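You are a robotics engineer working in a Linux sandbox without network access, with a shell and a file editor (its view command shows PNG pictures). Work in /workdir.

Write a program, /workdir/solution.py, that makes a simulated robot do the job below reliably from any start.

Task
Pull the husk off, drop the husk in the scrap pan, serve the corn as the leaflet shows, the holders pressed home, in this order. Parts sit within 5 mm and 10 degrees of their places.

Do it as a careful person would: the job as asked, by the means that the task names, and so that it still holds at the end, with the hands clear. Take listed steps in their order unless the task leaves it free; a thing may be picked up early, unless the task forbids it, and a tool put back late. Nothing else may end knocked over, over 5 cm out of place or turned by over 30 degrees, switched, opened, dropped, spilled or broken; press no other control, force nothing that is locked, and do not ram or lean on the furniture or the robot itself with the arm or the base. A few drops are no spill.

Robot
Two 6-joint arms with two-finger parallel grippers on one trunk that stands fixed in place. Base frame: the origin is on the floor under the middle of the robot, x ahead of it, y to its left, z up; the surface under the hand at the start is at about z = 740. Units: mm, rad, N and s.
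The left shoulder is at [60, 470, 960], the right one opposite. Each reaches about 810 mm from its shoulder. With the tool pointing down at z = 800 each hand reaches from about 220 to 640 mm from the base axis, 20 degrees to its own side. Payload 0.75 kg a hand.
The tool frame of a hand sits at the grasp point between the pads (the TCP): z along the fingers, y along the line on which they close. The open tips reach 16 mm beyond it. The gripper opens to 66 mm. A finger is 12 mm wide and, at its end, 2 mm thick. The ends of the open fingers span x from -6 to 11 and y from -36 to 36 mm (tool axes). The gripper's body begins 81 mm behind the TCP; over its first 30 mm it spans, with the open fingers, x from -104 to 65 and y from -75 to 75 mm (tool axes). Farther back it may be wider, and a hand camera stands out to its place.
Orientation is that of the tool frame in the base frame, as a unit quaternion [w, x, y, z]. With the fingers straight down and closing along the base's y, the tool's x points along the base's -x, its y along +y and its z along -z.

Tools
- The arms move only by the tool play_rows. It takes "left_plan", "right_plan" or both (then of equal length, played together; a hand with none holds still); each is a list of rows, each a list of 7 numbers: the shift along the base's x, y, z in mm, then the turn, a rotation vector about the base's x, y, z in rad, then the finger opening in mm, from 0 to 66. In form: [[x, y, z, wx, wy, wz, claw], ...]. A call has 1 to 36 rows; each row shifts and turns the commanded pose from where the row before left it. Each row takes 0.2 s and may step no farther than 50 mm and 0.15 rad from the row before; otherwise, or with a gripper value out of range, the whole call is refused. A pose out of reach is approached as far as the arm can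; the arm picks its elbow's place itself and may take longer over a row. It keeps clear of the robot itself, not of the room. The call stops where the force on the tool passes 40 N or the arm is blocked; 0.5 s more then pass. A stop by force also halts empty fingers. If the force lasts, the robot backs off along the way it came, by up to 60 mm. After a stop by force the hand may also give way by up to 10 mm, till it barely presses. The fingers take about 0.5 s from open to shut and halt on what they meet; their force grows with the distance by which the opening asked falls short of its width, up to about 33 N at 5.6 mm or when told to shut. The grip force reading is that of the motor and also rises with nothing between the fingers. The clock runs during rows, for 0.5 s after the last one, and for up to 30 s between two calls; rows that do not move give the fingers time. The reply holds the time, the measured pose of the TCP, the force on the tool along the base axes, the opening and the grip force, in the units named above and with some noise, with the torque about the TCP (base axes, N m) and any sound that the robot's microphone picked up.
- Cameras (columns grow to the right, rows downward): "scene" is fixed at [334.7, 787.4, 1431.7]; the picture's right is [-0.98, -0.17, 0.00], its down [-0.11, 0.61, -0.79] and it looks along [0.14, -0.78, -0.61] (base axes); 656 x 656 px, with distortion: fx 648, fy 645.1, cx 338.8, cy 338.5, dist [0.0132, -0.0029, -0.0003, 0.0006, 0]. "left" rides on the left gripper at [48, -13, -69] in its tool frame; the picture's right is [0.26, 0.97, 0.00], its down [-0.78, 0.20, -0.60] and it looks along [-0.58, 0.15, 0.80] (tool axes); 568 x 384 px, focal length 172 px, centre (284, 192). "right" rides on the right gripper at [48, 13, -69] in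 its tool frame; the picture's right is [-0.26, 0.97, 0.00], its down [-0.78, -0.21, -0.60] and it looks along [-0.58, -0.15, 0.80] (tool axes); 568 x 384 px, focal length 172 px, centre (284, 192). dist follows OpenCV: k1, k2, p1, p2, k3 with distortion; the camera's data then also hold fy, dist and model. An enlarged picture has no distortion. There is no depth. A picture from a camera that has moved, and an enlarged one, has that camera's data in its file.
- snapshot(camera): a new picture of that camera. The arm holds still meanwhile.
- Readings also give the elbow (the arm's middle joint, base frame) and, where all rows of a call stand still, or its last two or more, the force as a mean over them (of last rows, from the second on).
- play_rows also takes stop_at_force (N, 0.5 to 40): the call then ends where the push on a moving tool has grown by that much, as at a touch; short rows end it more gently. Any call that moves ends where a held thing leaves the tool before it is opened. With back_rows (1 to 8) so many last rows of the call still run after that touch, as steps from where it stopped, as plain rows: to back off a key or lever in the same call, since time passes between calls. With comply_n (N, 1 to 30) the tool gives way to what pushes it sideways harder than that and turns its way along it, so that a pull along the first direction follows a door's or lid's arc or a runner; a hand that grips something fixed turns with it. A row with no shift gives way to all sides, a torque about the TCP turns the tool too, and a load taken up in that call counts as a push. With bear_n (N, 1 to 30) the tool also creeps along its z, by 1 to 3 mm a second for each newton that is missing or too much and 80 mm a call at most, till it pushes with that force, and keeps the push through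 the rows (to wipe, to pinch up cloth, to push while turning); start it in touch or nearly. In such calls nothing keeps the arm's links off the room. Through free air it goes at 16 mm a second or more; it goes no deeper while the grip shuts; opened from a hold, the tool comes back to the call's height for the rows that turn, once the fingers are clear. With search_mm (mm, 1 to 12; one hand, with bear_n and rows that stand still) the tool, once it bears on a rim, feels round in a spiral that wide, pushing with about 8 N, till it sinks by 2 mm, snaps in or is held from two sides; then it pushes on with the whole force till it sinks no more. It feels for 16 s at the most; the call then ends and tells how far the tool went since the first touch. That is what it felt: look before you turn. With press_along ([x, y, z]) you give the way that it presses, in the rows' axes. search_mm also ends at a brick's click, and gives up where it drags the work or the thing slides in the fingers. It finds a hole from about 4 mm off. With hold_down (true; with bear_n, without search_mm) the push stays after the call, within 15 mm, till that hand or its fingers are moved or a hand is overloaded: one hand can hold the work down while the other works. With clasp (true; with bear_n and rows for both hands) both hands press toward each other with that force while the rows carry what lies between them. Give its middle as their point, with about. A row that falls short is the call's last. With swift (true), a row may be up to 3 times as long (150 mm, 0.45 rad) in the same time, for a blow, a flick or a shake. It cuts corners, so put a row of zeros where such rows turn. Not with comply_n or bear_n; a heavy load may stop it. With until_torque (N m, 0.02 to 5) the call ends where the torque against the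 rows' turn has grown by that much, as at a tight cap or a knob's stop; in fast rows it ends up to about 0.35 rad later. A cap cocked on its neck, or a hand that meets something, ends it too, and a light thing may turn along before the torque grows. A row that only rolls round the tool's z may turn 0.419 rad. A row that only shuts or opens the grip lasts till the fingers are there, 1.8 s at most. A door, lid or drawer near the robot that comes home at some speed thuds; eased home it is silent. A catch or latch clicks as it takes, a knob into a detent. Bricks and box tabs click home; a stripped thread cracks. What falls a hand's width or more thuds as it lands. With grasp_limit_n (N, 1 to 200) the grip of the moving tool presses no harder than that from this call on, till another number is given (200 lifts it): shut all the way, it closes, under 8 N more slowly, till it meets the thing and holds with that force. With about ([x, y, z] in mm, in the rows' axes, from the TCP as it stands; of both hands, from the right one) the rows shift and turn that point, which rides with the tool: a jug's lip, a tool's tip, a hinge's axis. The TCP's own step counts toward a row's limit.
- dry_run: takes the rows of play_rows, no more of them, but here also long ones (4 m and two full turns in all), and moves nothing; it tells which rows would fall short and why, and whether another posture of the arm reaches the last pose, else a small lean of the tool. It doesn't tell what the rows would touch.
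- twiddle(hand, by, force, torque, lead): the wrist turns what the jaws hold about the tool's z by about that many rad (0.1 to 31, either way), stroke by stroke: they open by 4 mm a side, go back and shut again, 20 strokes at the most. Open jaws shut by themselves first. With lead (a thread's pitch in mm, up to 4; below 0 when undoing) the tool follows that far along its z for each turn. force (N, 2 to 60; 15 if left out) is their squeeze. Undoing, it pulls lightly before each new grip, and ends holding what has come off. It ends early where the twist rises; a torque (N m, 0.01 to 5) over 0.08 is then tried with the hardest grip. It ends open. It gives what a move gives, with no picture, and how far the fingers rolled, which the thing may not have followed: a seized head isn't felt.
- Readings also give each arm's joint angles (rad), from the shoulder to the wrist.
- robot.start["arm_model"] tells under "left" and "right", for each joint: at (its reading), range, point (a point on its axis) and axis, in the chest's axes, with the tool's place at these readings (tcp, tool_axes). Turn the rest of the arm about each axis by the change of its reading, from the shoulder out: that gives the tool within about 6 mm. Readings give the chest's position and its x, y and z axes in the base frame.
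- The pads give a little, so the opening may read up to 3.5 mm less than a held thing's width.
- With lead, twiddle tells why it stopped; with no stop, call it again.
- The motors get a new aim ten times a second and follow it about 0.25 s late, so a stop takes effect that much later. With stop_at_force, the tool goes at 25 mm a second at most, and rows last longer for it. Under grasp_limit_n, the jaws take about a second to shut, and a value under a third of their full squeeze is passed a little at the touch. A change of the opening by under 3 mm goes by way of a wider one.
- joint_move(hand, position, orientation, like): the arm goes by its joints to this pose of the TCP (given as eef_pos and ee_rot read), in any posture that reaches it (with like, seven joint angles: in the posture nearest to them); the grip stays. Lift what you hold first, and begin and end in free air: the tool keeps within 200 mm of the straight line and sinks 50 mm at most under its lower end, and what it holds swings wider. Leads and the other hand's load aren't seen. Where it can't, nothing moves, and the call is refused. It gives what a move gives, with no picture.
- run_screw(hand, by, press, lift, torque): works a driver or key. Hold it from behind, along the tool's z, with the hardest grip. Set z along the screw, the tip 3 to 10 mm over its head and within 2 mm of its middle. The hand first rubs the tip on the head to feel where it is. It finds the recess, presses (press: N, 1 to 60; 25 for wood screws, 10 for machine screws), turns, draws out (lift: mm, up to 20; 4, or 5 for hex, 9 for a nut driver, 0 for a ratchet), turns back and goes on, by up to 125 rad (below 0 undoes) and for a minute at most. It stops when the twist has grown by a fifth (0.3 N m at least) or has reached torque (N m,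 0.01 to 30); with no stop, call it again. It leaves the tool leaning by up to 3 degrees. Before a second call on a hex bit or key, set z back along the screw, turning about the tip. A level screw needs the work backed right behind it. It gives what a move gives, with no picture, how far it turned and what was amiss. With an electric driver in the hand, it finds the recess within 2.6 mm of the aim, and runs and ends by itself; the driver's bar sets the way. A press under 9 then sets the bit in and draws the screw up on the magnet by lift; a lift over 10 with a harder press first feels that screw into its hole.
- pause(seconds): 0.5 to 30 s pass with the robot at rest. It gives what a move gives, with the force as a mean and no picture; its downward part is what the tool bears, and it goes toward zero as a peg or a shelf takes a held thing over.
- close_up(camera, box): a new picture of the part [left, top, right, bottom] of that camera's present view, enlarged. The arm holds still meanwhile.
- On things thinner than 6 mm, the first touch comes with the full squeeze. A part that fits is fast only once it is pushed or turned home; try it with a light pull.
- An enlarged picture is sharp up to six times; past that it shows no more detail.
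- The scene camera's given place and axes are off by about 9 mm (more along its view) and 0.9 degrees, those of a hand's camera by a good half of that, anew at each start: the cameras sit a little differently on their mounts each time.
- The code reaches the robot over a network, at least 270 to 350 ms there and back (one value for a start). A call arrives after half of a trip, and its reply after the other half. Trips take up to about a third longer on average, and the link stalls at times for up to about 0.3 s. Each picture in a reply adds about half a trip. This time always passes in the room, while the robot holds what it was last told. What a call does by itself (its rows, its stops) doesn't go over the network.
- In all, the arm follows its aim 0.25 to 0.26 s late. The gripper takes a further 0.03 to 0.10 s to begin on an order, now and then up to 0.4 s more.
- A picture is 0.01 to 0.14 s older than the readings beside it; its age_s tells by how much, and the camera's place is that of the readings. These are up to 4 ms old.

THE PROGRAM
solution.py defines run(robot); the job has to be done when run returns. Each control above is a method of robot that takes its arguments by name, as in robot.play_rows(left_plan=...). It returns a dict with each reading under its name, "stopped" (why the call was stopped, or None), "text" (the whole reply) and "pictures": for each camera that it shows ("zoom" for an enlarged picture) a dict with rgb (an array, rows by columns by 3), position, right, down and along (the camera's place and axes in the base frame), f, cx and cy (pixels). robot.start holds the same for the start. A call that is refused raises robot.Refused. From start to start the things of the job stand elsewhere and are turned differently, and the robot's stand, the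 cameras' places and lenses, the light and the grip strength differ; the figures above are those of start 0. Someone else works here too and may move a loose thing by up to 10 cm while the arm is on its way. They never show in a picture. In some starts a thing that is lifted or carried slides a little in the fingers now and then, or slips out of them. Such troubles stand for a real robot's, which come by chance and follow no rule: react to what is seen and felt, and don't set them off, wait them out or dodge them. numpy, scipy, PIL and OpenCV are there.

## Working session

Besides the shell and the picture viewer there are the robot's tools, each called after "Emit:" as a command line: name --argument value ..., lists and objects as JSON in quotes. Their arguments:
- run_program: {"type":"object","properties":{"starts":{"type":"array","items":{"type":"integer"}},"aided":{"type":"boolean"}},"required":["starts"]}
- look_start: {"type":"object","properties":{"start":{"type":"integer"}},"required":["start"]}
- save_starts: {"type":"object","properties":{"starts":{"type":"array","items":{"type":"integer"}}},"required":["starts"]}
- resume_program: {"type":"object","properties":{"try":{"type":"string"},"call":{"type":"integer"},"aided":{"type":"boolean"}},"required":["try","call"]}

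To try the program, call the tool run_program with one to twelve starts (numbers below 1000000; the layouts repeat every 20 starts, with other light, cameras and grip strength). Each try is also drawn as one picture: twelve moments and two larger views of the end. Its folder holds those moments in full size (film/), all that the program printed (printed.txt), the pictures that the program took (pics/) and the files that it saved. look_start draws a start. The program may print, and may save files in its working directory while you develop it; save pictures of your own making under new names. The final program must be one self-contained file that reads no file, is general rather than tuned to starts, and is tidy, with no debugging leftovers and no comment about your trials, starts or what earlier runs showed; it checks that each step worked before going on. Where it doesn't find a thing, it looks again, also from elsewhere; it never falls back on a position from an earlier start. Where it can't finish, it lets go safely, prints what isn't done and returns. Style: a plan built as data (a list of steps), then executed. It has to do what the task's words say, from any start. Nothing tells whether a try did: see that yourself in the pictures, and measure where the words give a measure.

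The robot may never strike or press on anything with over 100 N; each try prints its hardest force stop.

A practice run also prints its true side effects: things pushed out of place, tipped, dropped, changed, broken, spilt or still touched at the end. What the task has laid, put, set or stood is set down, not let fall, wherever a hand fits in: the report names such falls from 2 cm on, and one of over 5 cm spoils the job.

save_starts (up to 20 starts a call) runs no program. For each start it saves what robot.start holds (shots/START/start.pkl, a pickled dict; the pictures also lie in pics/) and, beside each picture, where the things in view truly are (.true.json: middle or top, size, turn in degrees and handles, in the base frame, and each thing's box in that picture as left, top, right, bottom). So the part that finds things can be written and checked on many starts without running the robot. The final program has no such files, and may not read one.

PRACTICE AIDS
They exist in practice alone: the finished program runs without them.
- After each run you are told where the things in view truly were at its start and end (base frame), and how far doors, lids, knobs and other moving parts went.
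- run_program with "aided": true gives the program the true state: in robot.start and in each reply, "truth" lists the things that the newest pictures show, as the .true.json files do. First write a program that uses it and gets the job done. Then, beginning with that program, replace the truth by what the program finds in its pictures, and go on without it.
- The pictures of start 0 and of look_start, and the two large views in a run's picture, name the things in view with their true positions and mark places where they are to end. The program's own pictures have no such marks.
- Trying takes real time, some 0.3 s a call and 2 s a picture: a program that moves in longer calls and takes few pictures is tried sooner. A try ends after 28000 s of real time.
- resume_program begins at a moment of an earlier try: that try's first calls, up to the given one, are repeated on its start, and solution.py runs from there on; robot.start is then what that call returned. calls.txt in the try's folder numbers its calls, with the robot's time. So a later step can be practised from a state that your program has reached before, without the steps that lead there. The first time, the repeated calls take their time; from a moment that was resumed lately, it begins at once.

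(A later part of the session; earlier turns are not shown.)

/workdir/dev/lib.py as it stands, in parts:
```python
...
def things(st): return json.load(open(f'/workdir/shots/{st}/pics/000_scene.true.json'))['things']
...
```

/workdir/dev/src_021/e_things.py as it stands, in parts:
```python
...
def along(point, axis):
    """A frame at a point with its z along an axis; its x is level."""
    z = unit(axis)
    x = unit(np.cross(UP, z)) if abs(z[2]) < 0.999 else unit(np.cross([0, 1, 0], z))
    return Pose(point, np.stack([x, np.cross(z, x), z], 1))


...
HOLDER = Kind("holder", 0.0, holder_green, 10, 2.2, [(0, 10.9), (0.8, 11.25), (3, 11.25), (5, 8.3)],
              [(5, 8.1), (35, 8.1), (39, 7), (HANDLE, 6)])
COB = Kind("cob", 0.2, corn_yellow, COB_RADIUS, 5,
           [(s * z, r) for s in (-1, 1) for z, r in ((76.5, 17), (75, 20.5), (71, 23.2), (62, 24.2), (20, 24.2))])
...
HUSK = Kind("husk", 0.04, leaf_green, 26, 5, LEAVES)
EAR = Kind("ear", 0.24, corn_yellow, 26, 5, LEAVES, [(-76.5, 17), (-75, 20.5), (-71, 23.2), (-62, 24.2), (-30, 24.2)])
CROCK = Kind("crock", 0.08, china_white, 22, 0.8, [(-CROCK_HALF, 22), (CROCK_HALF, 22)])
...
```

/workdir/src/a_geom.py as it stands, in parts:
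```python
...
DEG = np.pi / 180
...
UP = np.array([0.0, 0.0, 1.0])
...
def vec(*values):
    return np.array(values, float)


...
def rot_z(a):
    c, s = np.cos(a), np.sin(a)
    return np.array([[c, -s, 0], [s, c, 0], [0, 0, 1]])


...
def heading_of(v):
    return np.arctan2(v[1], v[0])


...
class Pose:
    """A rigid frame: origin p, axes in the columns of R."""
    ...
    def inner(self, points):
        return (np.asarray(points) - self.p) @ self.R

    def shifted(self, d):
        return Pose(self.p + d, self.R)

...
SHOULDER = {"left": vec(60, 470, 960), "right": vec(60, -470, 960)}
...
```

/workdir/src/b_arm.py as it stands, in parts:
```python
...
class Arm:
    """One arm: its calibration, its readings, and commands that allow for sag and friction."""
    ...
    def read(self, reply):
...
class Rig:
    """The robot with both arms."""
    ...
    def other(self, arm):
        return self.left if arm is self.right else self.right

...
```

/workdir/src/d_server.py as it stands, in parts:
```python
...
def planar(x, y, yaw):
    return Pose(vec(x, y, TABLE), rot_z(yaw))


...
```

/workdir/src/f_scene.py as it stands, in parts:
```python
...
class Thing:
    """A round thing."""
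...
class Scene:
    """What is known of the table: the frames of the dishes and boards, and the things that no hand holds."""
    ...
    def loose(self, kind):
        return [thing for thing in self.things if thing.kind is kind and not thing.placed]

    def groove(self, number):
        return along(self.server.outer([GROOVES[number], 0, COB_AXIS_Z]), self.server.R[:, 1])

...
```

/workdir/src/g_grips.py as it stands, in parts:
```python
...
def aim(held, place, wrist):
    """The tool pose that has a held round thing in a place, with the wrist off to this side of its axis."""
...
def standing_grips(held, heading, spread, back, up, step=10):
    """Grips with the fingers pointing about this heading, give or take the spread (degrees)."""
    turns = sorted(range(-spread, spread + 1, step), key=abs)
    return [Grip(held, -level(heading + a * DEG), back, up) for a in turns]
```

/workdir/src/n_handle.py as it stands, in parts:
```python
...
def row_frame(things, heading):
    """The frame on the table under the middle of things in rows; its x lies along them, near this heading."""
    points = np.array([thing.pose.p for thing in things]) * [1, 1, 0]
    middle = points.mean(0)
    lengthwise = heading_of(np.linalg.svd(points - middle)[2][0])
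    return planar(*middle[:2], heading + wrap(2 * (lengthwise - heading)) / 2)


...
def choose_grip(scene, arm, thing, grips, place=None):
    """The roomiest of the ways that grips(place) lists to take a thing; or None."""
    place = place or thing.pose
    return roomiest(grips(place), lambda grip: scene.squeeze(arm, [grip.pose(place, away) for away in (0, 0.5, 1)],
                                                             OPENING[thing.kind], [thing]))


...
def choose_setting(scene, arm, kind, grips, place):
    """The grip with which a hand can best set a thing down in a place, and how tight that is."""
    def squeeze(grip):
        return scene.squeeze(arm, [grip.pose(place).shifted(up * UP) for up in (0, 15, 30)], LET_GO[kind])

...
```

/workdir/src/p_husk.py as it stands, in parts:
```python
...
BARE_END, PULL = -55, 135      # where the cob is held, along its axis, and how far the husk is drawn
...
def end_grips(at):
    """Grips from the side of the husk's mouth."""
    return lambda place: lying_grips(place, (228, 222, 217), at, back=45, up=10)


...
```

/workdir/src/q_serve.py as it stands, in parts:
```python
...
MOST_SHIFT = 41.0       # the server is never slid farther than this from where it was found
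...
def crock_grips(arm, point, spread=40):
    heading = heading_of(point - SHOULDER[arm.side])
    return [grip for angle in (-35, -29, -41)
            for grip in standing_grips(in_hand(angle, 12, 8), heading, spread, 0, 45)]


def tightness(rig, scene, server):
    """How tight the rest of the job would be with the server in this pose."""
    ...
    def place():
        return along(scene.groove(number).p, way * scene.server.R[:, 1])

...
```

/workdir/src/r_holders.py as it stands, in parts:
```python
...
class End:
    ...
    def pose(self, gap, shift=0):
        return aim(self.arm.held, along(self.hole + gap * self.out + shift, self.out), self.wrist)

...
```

```bash
cd /workdir && cat src/q_serve.py src/r_holders.py src/y_plan.py; cat dev/t30.py dev/lib.py dev/lg.sh
```

```text
# ---------------------------------------------------------------- the server and the cobs

MOST_SHIFT = 41.0       # the server is never slid farther than this from where it was found
LINE_UP = SPIKE + 5     # the gap between collar and cob at which a holder is lined up
PRESS_GRIP = in_hand(70, 17, 6)


def crock_grips(arm, point, spread=40):
    heading = heading_of(point - SHOULDER[arm.side])
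    return [grip for angle in (-35, -29, -41)
            for grip in standing_grips(in_hand(angle, 12, 8), heading, spread, 0, 45)]


def tightness(rig, scene, server):
    """How tight the rest of the job would be with the server in this pose."""
    trial = copy.copy(scene)
    trial.server, trial.things, cost = server, [], 0.0
    grooves = [trial.groove(number) for number in range(4)]
    hand = np.vstack([hand_points(LET_GO[HOLDER]), PRESS_GRIP.outer(HOLDER.points)])
    for groove in grooves:
        out = -groove.R[:, 2]
        pose = aim(PRESS_GRIP, along(groove.p + (COB_END + LINE_UP) * out, out), UP)
        cost += 3 * (np.maximum(ROOM - trial.distances(pose.outer(hand))[2:], 0) ** 2).sum()
    rim = server.outer([(x, y, 5) for x in np.linspace(-PLATE_X, PLATE_X - 15, 12) for y in (-PLATE_Y, PLATE_Y)])
    cost += 5 * (np.maximum(ROOM - trial.distances(rim)[2:], 0) ** 2).sum()
    trial.things, ring = [Thing(COB, groove) for groove in grooves[2:]], trial.ring()
    return cost + min(150, *(choose_setting(trial, arm, CROCK, crock_grips(arm, ring.p), ring)[1] for arm in rig.arms))


def make_room(rig, scene):
    """Slides the empty server a little, by its lip, if the hands would lack room beside it."""
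    arm, home = rig.left, scene.server_found
    shifts = sorted((vec(x, y, 0) for x in (0, -12, -24) for y in range(0, 45, 5)), key=np.linalg.norm)
    goal = min((home.shifted(home.R @ shift) for shift in shifts if np.linalg.norm(shift) < MOST_SHIFT),
               key=lambda pose: tightness(rig, scene, pose) + 0.5 * np.linalg.norm(pose.p - home.p))
    log("slide", home.inner(goal.p), round(tightness(rig, scene, home)), round(tightness(rig, scene, goal)))
    for _ in range(3):
        shift = scene.server.inner(goal.p)
        if np.linalg.norm(shift) < 4 or tightness(rig, scene, scene.server) < tightness(rig, scene, goal) + 20:
            return
        lips = np.array([(x, 88.4, 0) for x in GROOVES])
        lip = lips[np.abs(unit(lips) @ shift).argmax()] + (PLATE_Z + 0.5) * UP

        def on_lip():
            R = tool_axes(heading_of(scene.server.R[:, 0]) + np.pi, 0)
            return Pose(scene.server.outer(lip) - R @ vec(PAD_X, 0, TIP_Z), R)

        arm.claw = 26
        rig.go(arm, on_lip().shifted(60 * UP))
        check_server(rig, scene, arm)
        rig.move(arm, on_lip().shifted(12 * UP), speed=60)
        rig.settle(arm, on_lip().shifted(12 * UP))
        rig.move(arm, on_lip().shifted(-2 * UP), speed=30, free=False)
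        if 3 < rig.grip(arm, 0) < 11:
            drag(rig, scene, arm, goal.p - scene.server.p)
        rig.grip(arm, 26)
        rig.move(arm, arm.pose.shifted(70 * UP), speed=90, free=False)
        check_server(rig, scene, arm)
        log("slid", home.inner(scene.server.p), heading_of(home.R.T @ scene.server.R[:, 0]) / DEG)


def drag(rig, scene, arm, shift):
    """Drags the server by a shift, and eases the pull off."""
    start = aimed = arm.pose
    step = 0.7 * shift
    for _ in range(8):
        before, aimed = aimed, aimed.shifted(step)
        rig.ease({arm: arm.step(inverse(arm.side, aimed) - inverse(arm.side, before))})
        rest = shift - (arm.pose.p - start.p) * [1, 1, 0]
        log("drag", rest, arm.force)
        if np.linalg.norm(rest) < 3:
            break
        step = rest * min(1.1, 12 / np.linalg.norm(rest))
    scene.move_server(scene.server.shifted(shift - rest))
    rig.move(arm, arm.pose, free=False)


def cob_grips(place):
    return lying_grips(place, (62, 55, 48, 242, 235, 228), 0)


def check_laid(rig, scene, arm, cob, number, leeway):
    """Looks whether a cob lies in its groove, no farther than the leeway from the middle."""
    check_server(rig, scene, arm)
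    cob.placed = False
    if not see(rig, scene, arm, cob):
        mislay(scene, cob)
        return False
    ends = scene.groove(number).inner(cob.pose.outer([(0, 0, -COB_END), (0, 0, COB_END)]))
    log("cob off", ends[:, 0], ends[:, 2].mean())
    cob.placed = np.abs(ends[:, 0]).max() < 6 and abs(ends[:, 2].mean()) < leeway
    return cob.placed


def lay_cob(rig, scene, number):
    for arm in rig.arms:
        if arm.thing and arm.thing.kind is not COB:
            empty_hand(rig, scene, arm)
    if not rig.left.thing and not rig.right.thing:
        near = scene.groove(number).p - 100 * scene.server.R[:, 0]
        cobs = sorted(find(rig, scene, COB), key=lambda cob: np.linalg.norm(cob.pose.p - near))
        take(rig, scene, *first_in_reach(scene, rig.arms, cobs, cob_grips), cob_grips)
    arm = rig.left if rig.left.thing else rig.right
    way = np.sign(arm.held.R[0, 2]) * INWARD[arm.side]

    def place():
        return along(scene.groove(number).p, way * scene.server.R[:, 1])

    grips = [Grip(arm.held, wrist) for wrist in banked(place(), (0, 8, -8, 16, -16))]
    grip, _ = choose_setting(scene, arm, COB, grips, place())
    if grip is None:
        empty_hand(rig, scene, arm)
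        raise Trouble(f"the {arm.side} hand cannot reach groove {number + 1}")
    carry(rig, scene, arm, grip.pose(place()).shifted(28 * UP))
    see_held(rig, arm, check_server(rig, scene, arm))
    set_down(rig, arm, grip.wrist, place())
    cob = let_go(rig, scene, arm, up=65)
    cob.pose = place()
    if not check_laid(rig, scene, arm, cob, number, 4.2):
        raise Trouble("the cob does not lie in the middle of its groove")
    scene.served.append(cob)


# ---------------------------------------------------------------- the crock

def fetch_crock(rig, scene, arm, held):
    """Gets the crock into this hand, to be held so. If it is out of its reach, the other hand brings it nearer."""
    other = rig.other(arm)

    def grips(place):
        return standing_grips(held, heading_of(place.p - SHOULDER[arm.side]), 40, 0, 45)

    if not other.thing:
        if not any(thing.kind is CROCK for thing in scene.things + scene.lost):
            scene.lost.append(Thing(CROCK, scene.tray.shifted(-100 * scene.tray.R[:, 1])))
        crock = find(rig, scene, CROCK)[0]
        if not choose_grip(scene, arm, crock, grips):
            take(rig, scene, other, crock, lambda place: crock_grips(other, place.p, 30))
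    if other.thing:
        put_aside(rig, scene, other, vec(300, -100 * INWARD[arm.side], 0),
                  lambda place: choose_setting(scene, arm, CROCK, grips(place), place)[1])
    take(rig, scene, arm, find(rig, scene, CROCK)[0], grips)


def set_crock(rig, scene):
    ring = scene.ring()
    settings = {arm: choose_setting(scene, arm, CROCK, crock_grips(arm, ring.p), ring) for arm in rig.arms}
    arm = min(rig.arms, key=lambda arm: settings[arm][1] + 25 * (arm is rig.left))
    grip = settings[arm][0]
    log("crock by", arm.side, [round(s[1]) if s[0] else None for s in settings.values()])
    if grip is None:
        raise Trouble("neither hand reaches the ring")
    if not arm.thing:
        fetch_crock(rig, scene, arm, grip.held)
    carry(rig, scene, arm, aim(arm.held, ring, grip.wrist).shifted(60 * UP + 50 * grip.wrist))
    check_server(rig, scene, arm)
    for shift in ((0, 0), (0, 0), (2, 0), (-2, 0), (0, 2), (0, -2)):
        see_held(rig, arm)
        ring = scene.ring().shifted(vec(*shift, 0))
        if set_down(rig, arm, grip.wrist, ring) < 3:
            break
        rig.move(arm, aim(arm.held, ring, grip.wrist).shifted(26 * UP), speed=40)
    crock = let_go(rig, scene, arm, up=50)
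    crock.pose = scene.ring()
    check_server(rig, scene, arm)
    if not see(rig, scene, arm, crock):
        mislay(scene, crock)
        raise Trouble("the crock is not seen in the ring")
    log("crock off", crock.pose.p - scene.ring().p)
    if np.linalg.norm(crock.pose.p - scene.ring().p) > 3.5:
        raise Trouble("the crock does not sit in the ring")
    crock.placed = True


# ---------------------------------------------------------------- the holders

GIVE = vec(10, 4.8, 4.3, 20, 10.5, 25) / 1000      # rad by which the joints yield to 1 N m
RISES = (0, -1.5, 1.5, 0, 3, -3, 0.8, -0.8, 4.5)   # heights at which a spike is tried, from the likeliest one
TEST_DEPTH = 5.0                                   # how far a spike is sent to find out whether it goes in


def top_grips(scene):
    return lambda place: standing_grips(in_hand(-37, 37, 8), heading_of(scene.block.R[:, 1]), 20, 0, 35)


def side_grips(place):
    return [grip for angle in (68, 65) for grip in standing_grips(in_hand(angle, 21, 7), -35 * DEG, 30, 10, 30, 5)]


def floor_grips(place):
    return lying_grips(place, (70, 62, 78), 17, depth=9.5, up=45)


def draw_holder(rig, scene, grips, far):
    """The right hand draws a holder out of the block: from the leftmost row, the far or the near one."""
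    def turn_of(holder):
        x, y, _ = scene.block.inner(holder.pose.p)
        return -y - (0.2 if far else -0.2) * x

    holders = sorted((holder for holder in scene.loose(HOLDER) if holder.upright), key=turn_of)
    take(rig, scene, *first_in_reach(scene, [rig.right], holders, grips), grips, top_grips(scene))
    rig.move(rig.right, rig.right.pose.shifted(35 * UP), speed=50, free=False)
    check_hold(rig.right)


def fetch_holder(rig, scene, arm):
    """Gets a holder into a hand, crosswise. The left one is passed those from the block by the right one."""
    right = rig.right
    if not (right.thing and stands_in_hand(right)):
        for holder in find(rig, scene, HOLDER):
            if not holder.upright and choose_grip(scene, arm, holder, floor_grips):
                return take(rig, scene, arm, holder, floor_grips)
        if arm is right:
            return draw_holder(rig, scene, side_grips, far=False)
        empty_hand(rig, scene, right)
        draw_holder(rig, scene, top_grips(scene), far=True)
    hand_over(rig, scene, right, along(vec(370, 120, 860), vec(0, -np.sin(16 * DEG), np.cos(16 * DEG))), vec(0, -1, 0),
              lambda place: [Grip(in_hand(70, 13, 9), unit(np.cross(place.R[:, 2], [1, 0, 0])), back=35)])


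class End:
    """One end of a cob, and the hand that presses a holder into it.

    Gaps are those between the collar and the end face as it was first seen."""

    def __init__(self, arm, cob):
        self.arm, self.cob = arm, cob
        self.out = -INWARD[arm.side] * np.sign(cob.axis[1]) * unit(cob.axis * [1, 1, 0])
        self.hole = vec(*cob.pose.p[:2], TABLE + COB_AXIS_Z) + COB_END * self.out
        self.wrist, self.lift = UP, np.zeros(3)      # the side on which the wrist is; how far over the hole it aims
        self.moved = None                            # how far the face has gone outward since it was first seen
        self.picture = self.pictured = None          # the end before the spike touched it, and how far it had moved
        self.force = 0.0

    def pose(self, gap, shift=0):
        return aim(self.arm.held, along(self.hole + gap * self.out + shift, self.out), self.wrist)

    @property
    def gap(self):
        return ((self.arm.pose * self.arm.held).p - self.hole) @ self.out

    @property
    def entered(self):
        return self.arm.side in self.cob.holders

    def choose_wrist(self, rig, scene):
        """Leans the hand so that it has room. A holder that sits too badly for that is laid down to be taken anew."""
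        def squeeze(wrist):
            self.wrist = wrist
            return scene.squeeze(self.arm, [self.pose(LINE_UP), self.pose(4)], self.arm.width, scene.served)

        self.wrist = roomiest(banked(along(self.hole, self.out), (0, 6, -6, 12, -12, 18, -18)), squeeze)
        if self.wrist is None:
            empty_hand(rig, scene, self.arm)
            raise Trouble(f"the {self.arm.side} hand has no room beside the cob")

    def come_near(self, rig, scene):
        arm = self.arm
        self.choose_wrist(rig, scene)
        rig.go(arm, self.pose(LINE_UP + 3, 32 * UP), alone=False)
        check_hold(arm)
        see_held(rig, arm)
        self.choose_wrist(rig, scene)
        log("wrist", self.wrist * 57, arm.held.p)
        rig.move(arm, self.pose(LINE_UP + 4, 32 * UP), self.pose(LINE_UP + 2), speed=50)
        check_hold(arm)

    def take_hold(self, rig, scene):
        """Grips the holder that already sticks in this end."""
        take(rig, scene, self.arm, self.cob.holders[self.arm.side],
             lambda place: [Grip(PRESS_GRIP, wrist, up=50) for wrist in banked(place, (0, 6, -6, 12, -12))])
        self.arm.bound, self.moved, self.wrist = True, 0.0, -self.arm.pose.R[:, 2]
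        self.hole = (self.arm.pose * self.arm.held).p - self.gap * self.out

    def see_hole(self, rig):
        """Looks at the holder and the hole in one picture, from farther back if the hole does not show."""
        arm, guess = self.arm, self.hole + (self.moved or 0) * self.out
        face = along(guess, self.out).outer(turned_part((0, 24)))
        for _ in range(3):
            arm.thing.pose = arm.pose * arm.held
            view = rig.look_closely(arm, np.vstack([arm.thing.surroundings(), face]))
            see_held(rig, arm, view)
            ray = find_hole(view, guess, self.out)
            if ray is not None:
                hole = view.pose.p + ray * (guess[2] - view.pose.p[2]) / ray[2]
                log("hole", arm.side, view.name[:4], hole - guess)
                self.moved = 0.0 if self.moved is None else (hole - self.hole) @ self.out
                self.hole = hole - self.moved * self.out
                return
            rig.move(arm, arm.pose.shifted(3 * self.out + 4 * UP), speed=25)
        raise Trouble(f"the {arm.side} hand does not see the hole in the cob")

    def push(self, gap, force):
        """The command that takes the collar to this gap along the hole's axis, against a force if that isn't None."""
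        arm = self.arm
        command = arm.steer(self.pose(gap, self.lift), self.out * (force is not None))
        harder, self.force = (force or 0) - self.force, force or 0
        return command + GIVE * joint_torques(arm.side, arm.aim, -harder * self.out, self.hole)

    def depth(self, rig):
        """How deep the spike is in the cob."""
        shift = cob_shift(self.picture, rig.look(self.arm), self.hole + self.pictured * self.out, self.out)
        self.moved = self.moved if shift is None else self.pictured + shift
        return SPIKE - self.gap + self.moved


def push(rig, gaps, force=None):
    rig.ease({end.arm: end.push(gap, force) for end, gap in gaps.items()})
    log("push", force and round(force), *[f"{g:.1f}:{e.gap:.1f}{((e.arm.pose * e.arm.held).p - e.hole - e.gap * e.out)[[0, 2]].round(1)}F{e.arm.force[1]}" for e, g in gaps.items()])
    check_hold(*rig.arms)


def line_up(rig, ends, rise):
    """Glides the spikes to just before their holes, and this much above them."""
    for end in ends:
        end.see_hole(rig)
        end.lift, end.force = (end.arm.rise + rise) * UP, 0.0
    for ahead in (5.2, 3.7, 2.6, 1.8):
        push(rig, {end: end.moved + SPIKE + ahead for end in ends})
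    for _ in range(3):
        astray = [end for end in ends if np.linalg.norm(np.cross(end.arm.error, end.out)) > 0.55]
        if astray:
            push(rig, {end: end.moved + SPIKE + 1.5 for end in astray})
    for end in ends:
        end.picture, end.pictured = rig.look(end.arm), end.moved


def enter(rig, ends):
    """Gets both spikes into their holes; a spike that misses is tried at another height."""
    for rise in RISES:
        outside = [end for end in ends if not end.entered]
        if not outside:
            return
        line_up(rig, outside, rise)
        for depth, force in ((0, 0), (2, 1), (TEST_DEPTH, 2)):
            push(rig, {end: end.moved + SPIKE - depth for end in outside}, force)
        for end in outside:
            depth = end.depth(rig)
            log("depth", end.arm.side, rise, round(depth, 1))
            if depth > TEST_DEPTH / 2:
                end.cob.holders[end.arm.side] = end.arm.thing
                end.arm.thing.placed = end.arm.bound = True
                end.arm.rise += 0.3 * rise
        missed = [end for end in ends if not end.entered]
        if len(missed) == 1 and len(outside) == 2:
            for shift, force in ((3, 4), (TEST_DEPTH, 4), (TEST_DEPTH, 0)):
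                push(rig, {end: SPIKE - TEST_DEPTH + (-shift if end.entered else shift) for end in ends}, force)
        for end in missed:
            end.moved = end.gap - SPIKE + (TEST_DEPTH / 2 if len(outside) == 1 else 0)
        if missed:
            rig.follow({end.arm: end.arm.line(end.pose(end.moved + LINE_UP + 2)) for end in missed}, 25, free=False)
    if not all(end.entered for end in ends):
        raise Trouble("a spike does not go into its hole")


def press_home(rig, ends, centring):
    """Presses both holders in against each other, and brings the cob to the middle of its groove meanwhile."""
    left, right = ends
    firsts = np.maximum([end.gap - end.moved for end in ends], 0)
    snaps, force, lead = rig.snaps + max(1, np.sum(firsts > 1.5)), 2.0, (left.moved - right.moved) / 2

    def press(gap):
        nonlocal lead
        gaps = np.minimum(gap, firsts)
        push(rig, {left: gaps[0] + lead, right: gaps[1] - lead}, force)
        lead = np.clip(lead + 0.5 * (centring - (left.gap - gaps[0] - right.gap + gaps[1]) / 2), -9, 9)
        return (left.gap + right.gap - gaps.sum()) / 2

    for gap in (11, 8, 5, 2, *[0] * 10):
        behind = press(gap)
        if force >= 30 or rig.snaps >= snaps:
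            break
        force = min(force + np.clip(1.2 * behind, 3 * (gap == 0), 5), 30)
    for force in (0.5 * force, 0, 0):
        press(0)


def holders_home(rig, scene, number):
    """Looks from above how a cob and its holders lie. Returns whether all three are where they belong."""
    arm, cob = rig.left, scene.served[number]
    rig.go(arm, viewpoint(arm, cob.pose.p, 90, 20, 0, 215))
    stuck, cob.holders, cob.doubted = list(cob.holders.values()), {}, False
    mislay(scene, *stuck)
    laid = check_laid(rig, scene, arm, cob, number, 9 if stuck else 5.5)
    for end in [End(hand, cob) for hand in rig.arms if stuck and cob in scene.things]:
        holder = Thing(HOLDER, along(end.hole, end.out))
        view = rig.look_closely(arm, holder.surroundings())
        fit = max((fit_round(view, HOLDER, holder.pose.shifted(gap * end.out), LYING) for gap in (0, 8, 15)),
                  key=lambda fit: fit.quality)
        log("collar", view.name[:4], round(fit.quality, 2), scene.groove(number).inner(fit.pose.p))
        if fit.quality > 0.35 and stuck:
            scene.lost.remove(stuck.pop())
            holder.pose, holder.placed, cob.holders[end.arm.side] = fit.pose, True, holder
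            scene.things += [holder] * bool(laid)
    if not laid:
        scene.served.pop()
        cob.doubted = bool(cob.holders)
        raise Setback("the cob has left its place")
    collars = [scene.groove(number).inner(holder.pose.p)[2] for holder in cob.holders.values()]
    return len(collars) == 2 and np.ptp(collars) < 2 * COB_END + 3 and abs(np.mean(collars)) < 3.8


def fit_holders(rig, scene, number):
    cob = scene.served[number]
    if cob.doubted and holders_home(rig, scene, number):
        return
    ends = [End(arm, cob) for arm in rig.arms]
    for end in ends:
        if end.entered:
            empty_hand(rig, scene, end.arm)
    for end in ends:
        if not end.entered and not end.arm.thing:
            fetch_holder(rig, scene, end.arm)
    cob.doubted = True
    for end in sorted(ends, key=lambda end: end.entered):
        (end.take_hold if end.entered else end.come_near)(rig, scene)
    enter(rig, ends)
    press_home(rig, ends, -scene.server.inner(cob.pose.p)[1])
    for end in ends:
        let_go(rig, scene, end.arm, up=55)
    cob.pose = scene.groove(number)
    if not holders_home(rig, scene, number):
        raise Trouble("the holders are not home, or the cob is not in the middle")


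# ---------------------------------------------------------------- the plan

def get_ready(rig, scene):
    for arm in rig.arms:
        rig.sync(arm, inverse(arm.side, PARKED[arm.side]))
    scene.server = scene.server_found = calibrate(rig)


def clear_hands(rig, scene):
    for arm in rig.arms:
        rig.park(arm)


PLAN = [("measure the arms against the server", get_ready),
        ("find the pan and the holders", survey_right),
        ("find the cobs", survey_left),
        ("pull the husk off", pull_husk),
        ("drop the husk in the scrap pan", drop_husk),
        ("make room round the server", make_room),
        *[step for number in range(4) for step in
          ((f"lay cob {number + 1} in its groove", lay_cob, number),
           (f"press the holders of cob {number + 1} home", fit_holders, number))],
        ("set the butter crock in the ring", set_crock),
        ("take the hands clear", clear_hands)]
TRIES = 8      # for each step


def recover(rig, scene):
    """Takes stock after a step has failed: notes what has slipped, lets go of what is fast, and lifts the hands."""
    rig.note(rig.robot.pause(seconds=0.5))
    for arm in rig.arms:
        if slipped(arm):
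            thing, arm.thing, arm.bound = arm.thing, None, False
            if thing is not rig.other(arm).thing:
                thing.pose = arm.pose * arm.held
                scene.lost.append(thing)
            rig.grip(arm, LET_GO[thing.kind])
    for arm in rig.arms:
        if arm.bound:
            let_go(rig, scene, arm, up=55)
        elif not arm.thing and arm.claw < 20:
            rig.grip(arm, 26)
        if arm.lowest(arm.pose) < SAFE_Z - 10:
            rig.move(arm, arm.raised(arm.pose), speed=90, free=False)


def attempt(action, *arguments):
    """Carries an action out, and returns what went wrong, if anything."""
    rig = arguments[0]
    try:
        action(*arguments)
    except (Trouble, rig.robot.Refused) as trouble:
        log(traceback.format_exc())
        return trouble
    return None


def run(robot):
    rig, scene = Rig(robot), Scene()
    failures, index = [0] * len(PLAN), 0
    while index < len(PLAN) and failures[index] < TRIES:
        name, action, *arguments = PLAN[index]
        trouble = attempt(action, rig, scene, *arguments)
        if trouble is None:
            index += 1
            continue
        print(f"Trouble at '{name}': {trouble}")
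        failures[index] += 1
        index -= isinstance(trouble, Setback)
        attempt(recover, rig, scene)
    if index < len(PLAN):
        for arm in rig.arms:
            attempt(empty_hand, rig, scene, arm)
        attempt(clear_hands, rig, scene)
        print("Not done: " + "; ".join(name for name, *_ in PLAN[index:-1]))
    else:
        print("Done.")
exec(open('lib.py').read())
def fake(side):
    a=Arm.__new__(Arm); a.side=side; a.offset=np.zeros(6); a.thing=None; return a
L,Rr=fake('left'),fake('right')
def scene_of(st):
    T=things(st); sc=Scene(); g=lambda n:[t for t in T if t['name']==n]
    s=g('corn server')[0]; sc.server=planar(*s['centre'][:2],(s['yaw']+90)*DEG)
    p=[t for t in T if t['name'].startswith('scrap')][0]; sc.pan=planar(*p.get('centre',p.get('top'))[:2],p['yaw']*DEG)
    hs=[Thing(HOLDER,along(np.array(t['centre'])-10*UP,UP)) for t in g('corn holder')]
    sc.block=row_frame(hs,90*DEG)*Pose(np.zeros(3),rot_z(-90*DEG)) if len(hs)==8 else None
    cs=sorted(g('trimmed cob'),key=lambda t:t['centre'][0]); cobs=[Thing(COB,along(np.array(t['centre']),UP)) for t in cs[1:]]
    row=row_frame(cobs,0); sc.board=row.shifted(row.R@vec(-39,48,0))
    for c in cobs: c.pose=along(c.pose.p,row.R[:,1])
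    sc.things=hs+cobs+[Thing(HUSK,along(np.array(cs[0]['centre']),row.R[:,1]))]
    return sc
if __name__=='__main__':
  for st in range(20):
    try: sc=scene_of(st)
    except Exception as e: print(st,repr(e)); continue
    husk=sc.loose(HUSK)[0]; o=f'{st} n{len(sc.loose(HOLDER))} y{husk.pose.p[1]:.0f} '
    for slide in range(0,100,10):
        P=husk.pose.shifted(-slide*husk.axis); G_=lying_grips(P,(228,222,217),-55,back=45,up=0)
        g=roomiest(G_,lambda grip: sc.squeeze(Rr,[grip.pose(P,a) for a in (0,.5,1)],62,[husk]))
        if g: o+=f'slide {slide} opt {G_.index(g)} sq {sc.squeeze(Rr,[g.pose(P)],62,[husk]):.0f} '; break
    for c in sc.loose(COB):
        G_=lying_grips(c.pose,(62,55,48),0); g=choose_grip(sc,L,c,G_); o+=f'{G_.index(g) if g else None} '
    print(o)
import pickle,glob,time,json,sys
exec(''.join(open(f).read() for f in sorted(glob.glob('/workdir/src/[a-y]_*.py'))))
def log(*a):
    if VERB: print(*a)
VERB=True
np.set_printoptions(precision=2,suppress=True,linewidth=200)
def start(st): return pickle.load(open(f'/workdir/shots/{st}/start.pkl','rb'))
def things(st): return json.load(open(f'/workdir/shots/{st}/pics/000_scene.true.json'))['things']
class FakeArm: pass
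def loadv(f):
    """view saved by the harness"""
    f=f.replace('.png','').replace('.pkl',''); d=pickle.load(open(f+'.pkl','rb')); R=d['R']
    v=View(dict(rgb=cv2.imread(f+'.png')[:,:,::-1],f=d['f'],cx=d['centre'][0],cy=d['centre'][1],position=d['p'],right=R[:,0],down=R[:,1],along=R[:,2]))
    v.arms={}
    for side,a in d['arms'].items():
        arm=Arm.__new__(Arm); arm.side=side; arm.reading=a['reading']; arm.offset=a['offset']; arm.mount=Pose(a['mp'],a['mR']); arm.width=a['width']; arm.thing=None; arm.held=a.get('held') and Pose(*a['held']); v.arms[side]=arm
    if d['side']: v.arm=v.arms[d['side']]; v.reading=v.arm.reading; v.width=v.arm.width
    v.truth=d['truth']; v.server=d['server'] and Pose(*d['server']); v.name=f; v.d=d
    return v
def rectify(v,P,ur,vr,s):
    u=np.arange(ur[0],ur[1],1/s); w=np.arange(vr[1],vr[0],-1/s); U,V=np.meshgrid(u,w)
    im=v.sample(v.rgb,v.project(P.outer(np.stack([U,V,0*U],-1)))).copy()
    for a in range(int(np.ceil(ur[0]/10)*10),int(ur[1]),10):
        x=int((a-ur[0])*s); cv2.line(im,(x,0),(x,8),(255,0,0),1)
        if a%20==0: cv2.putText(im,str(a),(x-10,20),0,.35,(255,0,0),1)
    for a in range(int(np.ceil(vr[0]/10)*10),int(vr[1]),10):
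        y=int((vr[1]-a)*s); cv2.line(im,(0,y),(8,y),(255,0,0),1); cv2.putText(im,str(a),(10,y+4),0,.35,(255,0,0),1)
    return im
def save(im,f='/workdir/dev/m1.png'): cv2.imwrite(f,im[:,:,::-1])
def g1(p): return sorted(glob.glob('/workdir/runs/'+p))
def draw(v,fit,im=None,s=1):
    im=cv2.resize(v.rgb,None,fx=s,fy=s,interpolation=cv2.INTER_CUBIC) if im is None else im
    if fit is not None and fit.score>0:
        for p,g in zip(fit.at,fit.good): cv2.circle(im,(int(p[0]*s),int(p[1]*s)),1,(255,0,255) if g else (255,0,0),-1)
    return im
def label(im,t): cv2.putText(im,str(t),(3,12),0,.42,(255,0,255),1); return im
def grid(ims,c):
    ims=list(ims); ims+=[0*ims[0]]*(-len(ims)%c); return np.vstack([np.hstack(ims[i:i+c]) for i in range(0,len(ims),c)])
import os
def gains_of(run,side):
    f=f'{run}/gains_{side}.npy'
    if not os.path.exists(f):
        vs=[loadv(g) for g in sorted(glob.glob(run+f'/v*_{side}_calibrate.png'))]
        if not vs: return np.ones(3)
        gs=[]
        for v in vs:
            fit=seek_server(v)
            if fit: gs.append(white_balance([v],fit.server))
        np.save(f,np.median(gs,0))
    return np.load(f)
def loadb(f):
    v=loadv(f)
    if v.arm:
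        g=v.d['arms'][v.arm.side].get('gains')
        v.balance(gains_of(os.path.dirname(f),v.arm.side) if g is None else g)
        k=v.d['arms'][v.arm.side].get('kind')
        if k: v.cargo=(v.arm.pose*v.arm.held).outer({k.name:k for k in (HOLDER,COB,HUSK,CROCK,EAR)}[k].points)
    return v
_src=open('/workdir/dev/dbg.py').read(); KINDS={k.name:k for k in (HOLDER,COB,HUSK,CROCK,EAR)}
exec(_src[_src.index('def thaw'):_src.index('def mark')])
def state(run,call=None):
    fs=sorted(glob.glob(f'/workdir/runs/{run}/state*.pkl'),key=lambda f:int(f.split('state')[-1][:-4]))
    top,memo,i,_=pickle.load(open(fs[-1] if call is None else f'/workdir/runs/{run}/state{call}.pkl','rb')); scene,L,R=thaw(top,memo,{})
    rig=Rig.__new__(Rig); rig.left,rig.right,rig.arms=L,R,(L,R); return rig,scene
#!/bin/bash
# lg.sh run pattern starts...
r=$1; p=$2; shift; shift
for s in "$@"; do echo "--- $s"; sed -n "/$p/,\$p" /workdir/runs/${r}_start$s/log.txt | grep -v "File\|\^\^\|~~\|^    \|^$\|Traceback\|^<run" | cut -c1-170; done
```

```bash
cd /workdir/dev && cat > t30.py <<'EOF'
exec(open('lib.py').read())
def fake(side):
    a=Arm.__new__(Arm); a.side=side; a.offset=np.zeros(6); a.thing=None; a.width=66; return a
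L,Rr=fake('left'),fake('right')
rig=Rig.__new__(Rig); rig.left,rig.right,rig.arms=L,Rr,(L,Rr)
def scene_of(st):
    T=things(st); sc=Scene(); g=lambda n:[t for t in T if t['name']==n]
    s=g('corn server')[0]; sc.server=sc.server_found=planar(*s['centre'][:2],(s['yaw']+90)*DEG)
    p=[t for t in T if t['name'].startswith('scrap')][0]; sc.pan=planar(*p.get('centre',p.get('top'))[:2],p['yaw']*DEG)
    hs=[Thing(HOLDER,along(np.array(t['centre'])-10*UP,UP)) for t in g('corn holder')]
    sc.block=row_frame(hs,90*DEG)*Pose(np.zeros(3),rot_z(-90*DEG)); sc.tray=sc.block.shifted(-36*sc.block.R[:,1])
    cs=sorted(g('trimmed cob'),key=lambda t:t['centre'][0]); cobs=[Thing(COB,along(np.array(t['centre']),UP)) for t in cs[1:]]
    row=row_frame(cobs,0); sc.board=row.shifted(row.R@vec(-39,48,0))
    for c in cobs: c.pose=along(c.pose.p,row.R[:,1])
    cr=[t for t in T if 'crock' in t['name']]
    sc.things=hs+cobs+[Thing(EAR,along(np.array(cs[0]['centre']),row.R[:,1]))]+[Thing(CROCK,along(np.array(c['centre']),UP)) for c in cr]
    return sc
if __name__=='__main__':
  for st in range(20):
    t0=time.time()
    try: sc=scene_of(st)
    except Exception as e: print(st,repr(e)); continue
    ear=sc.loose(EAR)[0]; o=f'{st} n{len(sc.loose(HOLDER))} ear{ear.pose.p[:2].round()} '
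    g=choose_grip(sc,L,ear,husk_grips)
    if g is None: print(o,'NO HUSK GRIP'); continue
    sc.things.remove(ear); L.held=g.held; L.width=52; lp=g.pose(ear.pose)
    def workable(place):
        drawn = [aim(L.held, place.shifted(mm * place.R[:, 2] + 2 * UP), -lp.R[:, 2]) for mm in (0, 70, PULL)]
        return (sc.squeeze(L, drawn, L.width) < np.inf, all(choose_grip(sc, Rr, ear, end_grips(at), place) for at in (BARE_END, BARE_END + 12)))
    ws=[workable(ear.pose.shifted(-mm*ear.axis)) for mm in range(0,140,10)]
    o+=''.join('#' if a and b else 'L' if a else 'R' if b else '.' for a,b in ws)
    home=sc.server_found
    shifts = sorted((vec(x, y, 0) for x in (0, -12, -24) for y in range(0, 45, 5)), key=np.linalg.norm)
    goal = min((home.shifted(home.R @ shift) for shift in shifts if np.linalg.norm(shift) < MOST_SHIFT), key=lambda pose: tightness(rig, sc, pose) + 0.5 * np.linalg.norm(pose.p - home.p))
    o+=f' slide {home.inner(goal.p)[:2].round()} {tightness(rig,sc,home):.0f}->{tightness(rig,sc,goal):.0f}'
    sc.server=goal; sc.things=[t for t in sc.things if t.kind is CROCK]+[Thing(COB,sc.groove(n)) for n in range(4)]
    ring=sc.ring(); S={a:choose_setting(sc,a,CROCK,crock_grips(a,ring.p),ring) for a in rig.arms}
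    arm=min(rig.arms,key=lambda a:S[a][1]+25*(a is L)); o+=f' crock {arm.side} {[round(s[1]) if s[0] else None for s in S.values()]}'
    if sc.loose(CROCK) and S[arm][0]:
        cr=sc.loose(CROCK)[0]; grips=lambda place: standing_grips(S[arm][0].held, heading_of(place.p - SHOULDER[arm.side]), 40, 0, 45)
        o+=f' direct {bool(choose_grip(sc,arm,cr,grips))} other {bool(choose_grip(sc,rig.other(arm),cr,lambda p: crock_grips(rig.other(arm),p.p,30)))}'
    print(o,f'{time.time()-t0:.0f}s')
EOF
python3 t30.py
```

```text
0 n8 ear[330. 248.] ############## slide [-12.  35.] 3823->1 crock left [1, 31] direct False other True 2s
1 n8 ear[330. 262.] L############# slide [-12.  10.] 66->0 crock left [0, 49] direct False other True 2s
2 n8 ear[330. 248.] ############## slide [0. 0.] 1->1 crock right [1, 11] direct True other False 3s
3 n8 ear[330. 248.] ############## slide [-12.  -0.] 57->0 crock left [0, 37] direct False other True 2s
4 n8 ear[330. 245.] ############## slide [ 0. 25.] 1932->0 crock left [0, None] direct False other True 3s
5 n8 ear[330. 248.] ############## slide [ 0. 15.] 263->0 crock left [0, None] direct False other True 3s
6 n8 ear[330. 248.] ############## slide [0. 0.] 3->3 crock left [3, 28] direct False other True 3s
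7 n8 ear[330. 248.] ############## slide [0. 0.] 1->1 crock left [1, None] direct False other True 2s
8 n8 ear[329. 269.] L############# slide [-0. 10.] 58->0 crock left [0, 35] direct False other True 2s
9 n8 ear[331. 266.] L############# slide [-24.  20.] 870->0 crock left [0, 27] direct False other True 2s
10 n8 ear[329. 262.] ############## slide [-0. 10.] 283->0 crock left [0, None] direct False other True 2s
11 n8 ear[329. 300.] LLLL########## slide [-12.  35.] 4919->1 crock right [1, 11] direct True other False 2s
12 n8 ear[330. 248.] ############## slide [-0. 10.] 269->0 crock left [0, None] direct False other True 2s
13 n8 ear[330. 248.] ############## slide [-12.  35.] 4355->0 crock left [0, 45] direct False other True 3s
14 n8 ear[330. 248.] ############## slide [-12.  20.] 958->1 crock right [0, 16] direct True other False 3s
15 n8 ear[330. 248.] ############## slide [-12.  35.] 4174->34 crock right [26, 46] direct True other False 2s
16 n8 ear[329. 255.] ############## slide [-0.  5.] 10->0 crock left [0, None] direct False other True 2s
17 n8 ear[330. 248.] ############## slide [-12.  35.] 4212->1 crock left [1, 33] direct False other True 2s
18 n8 ear[330. 248.] ############## slide [-12.  35.] 4161->2 crock left [0, None] direct False other True 2s
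19 n8 ear[331. 253.] ############## slide [-12.  30.] 1166->0 crock right [0, 7] direct True other False 3s
```

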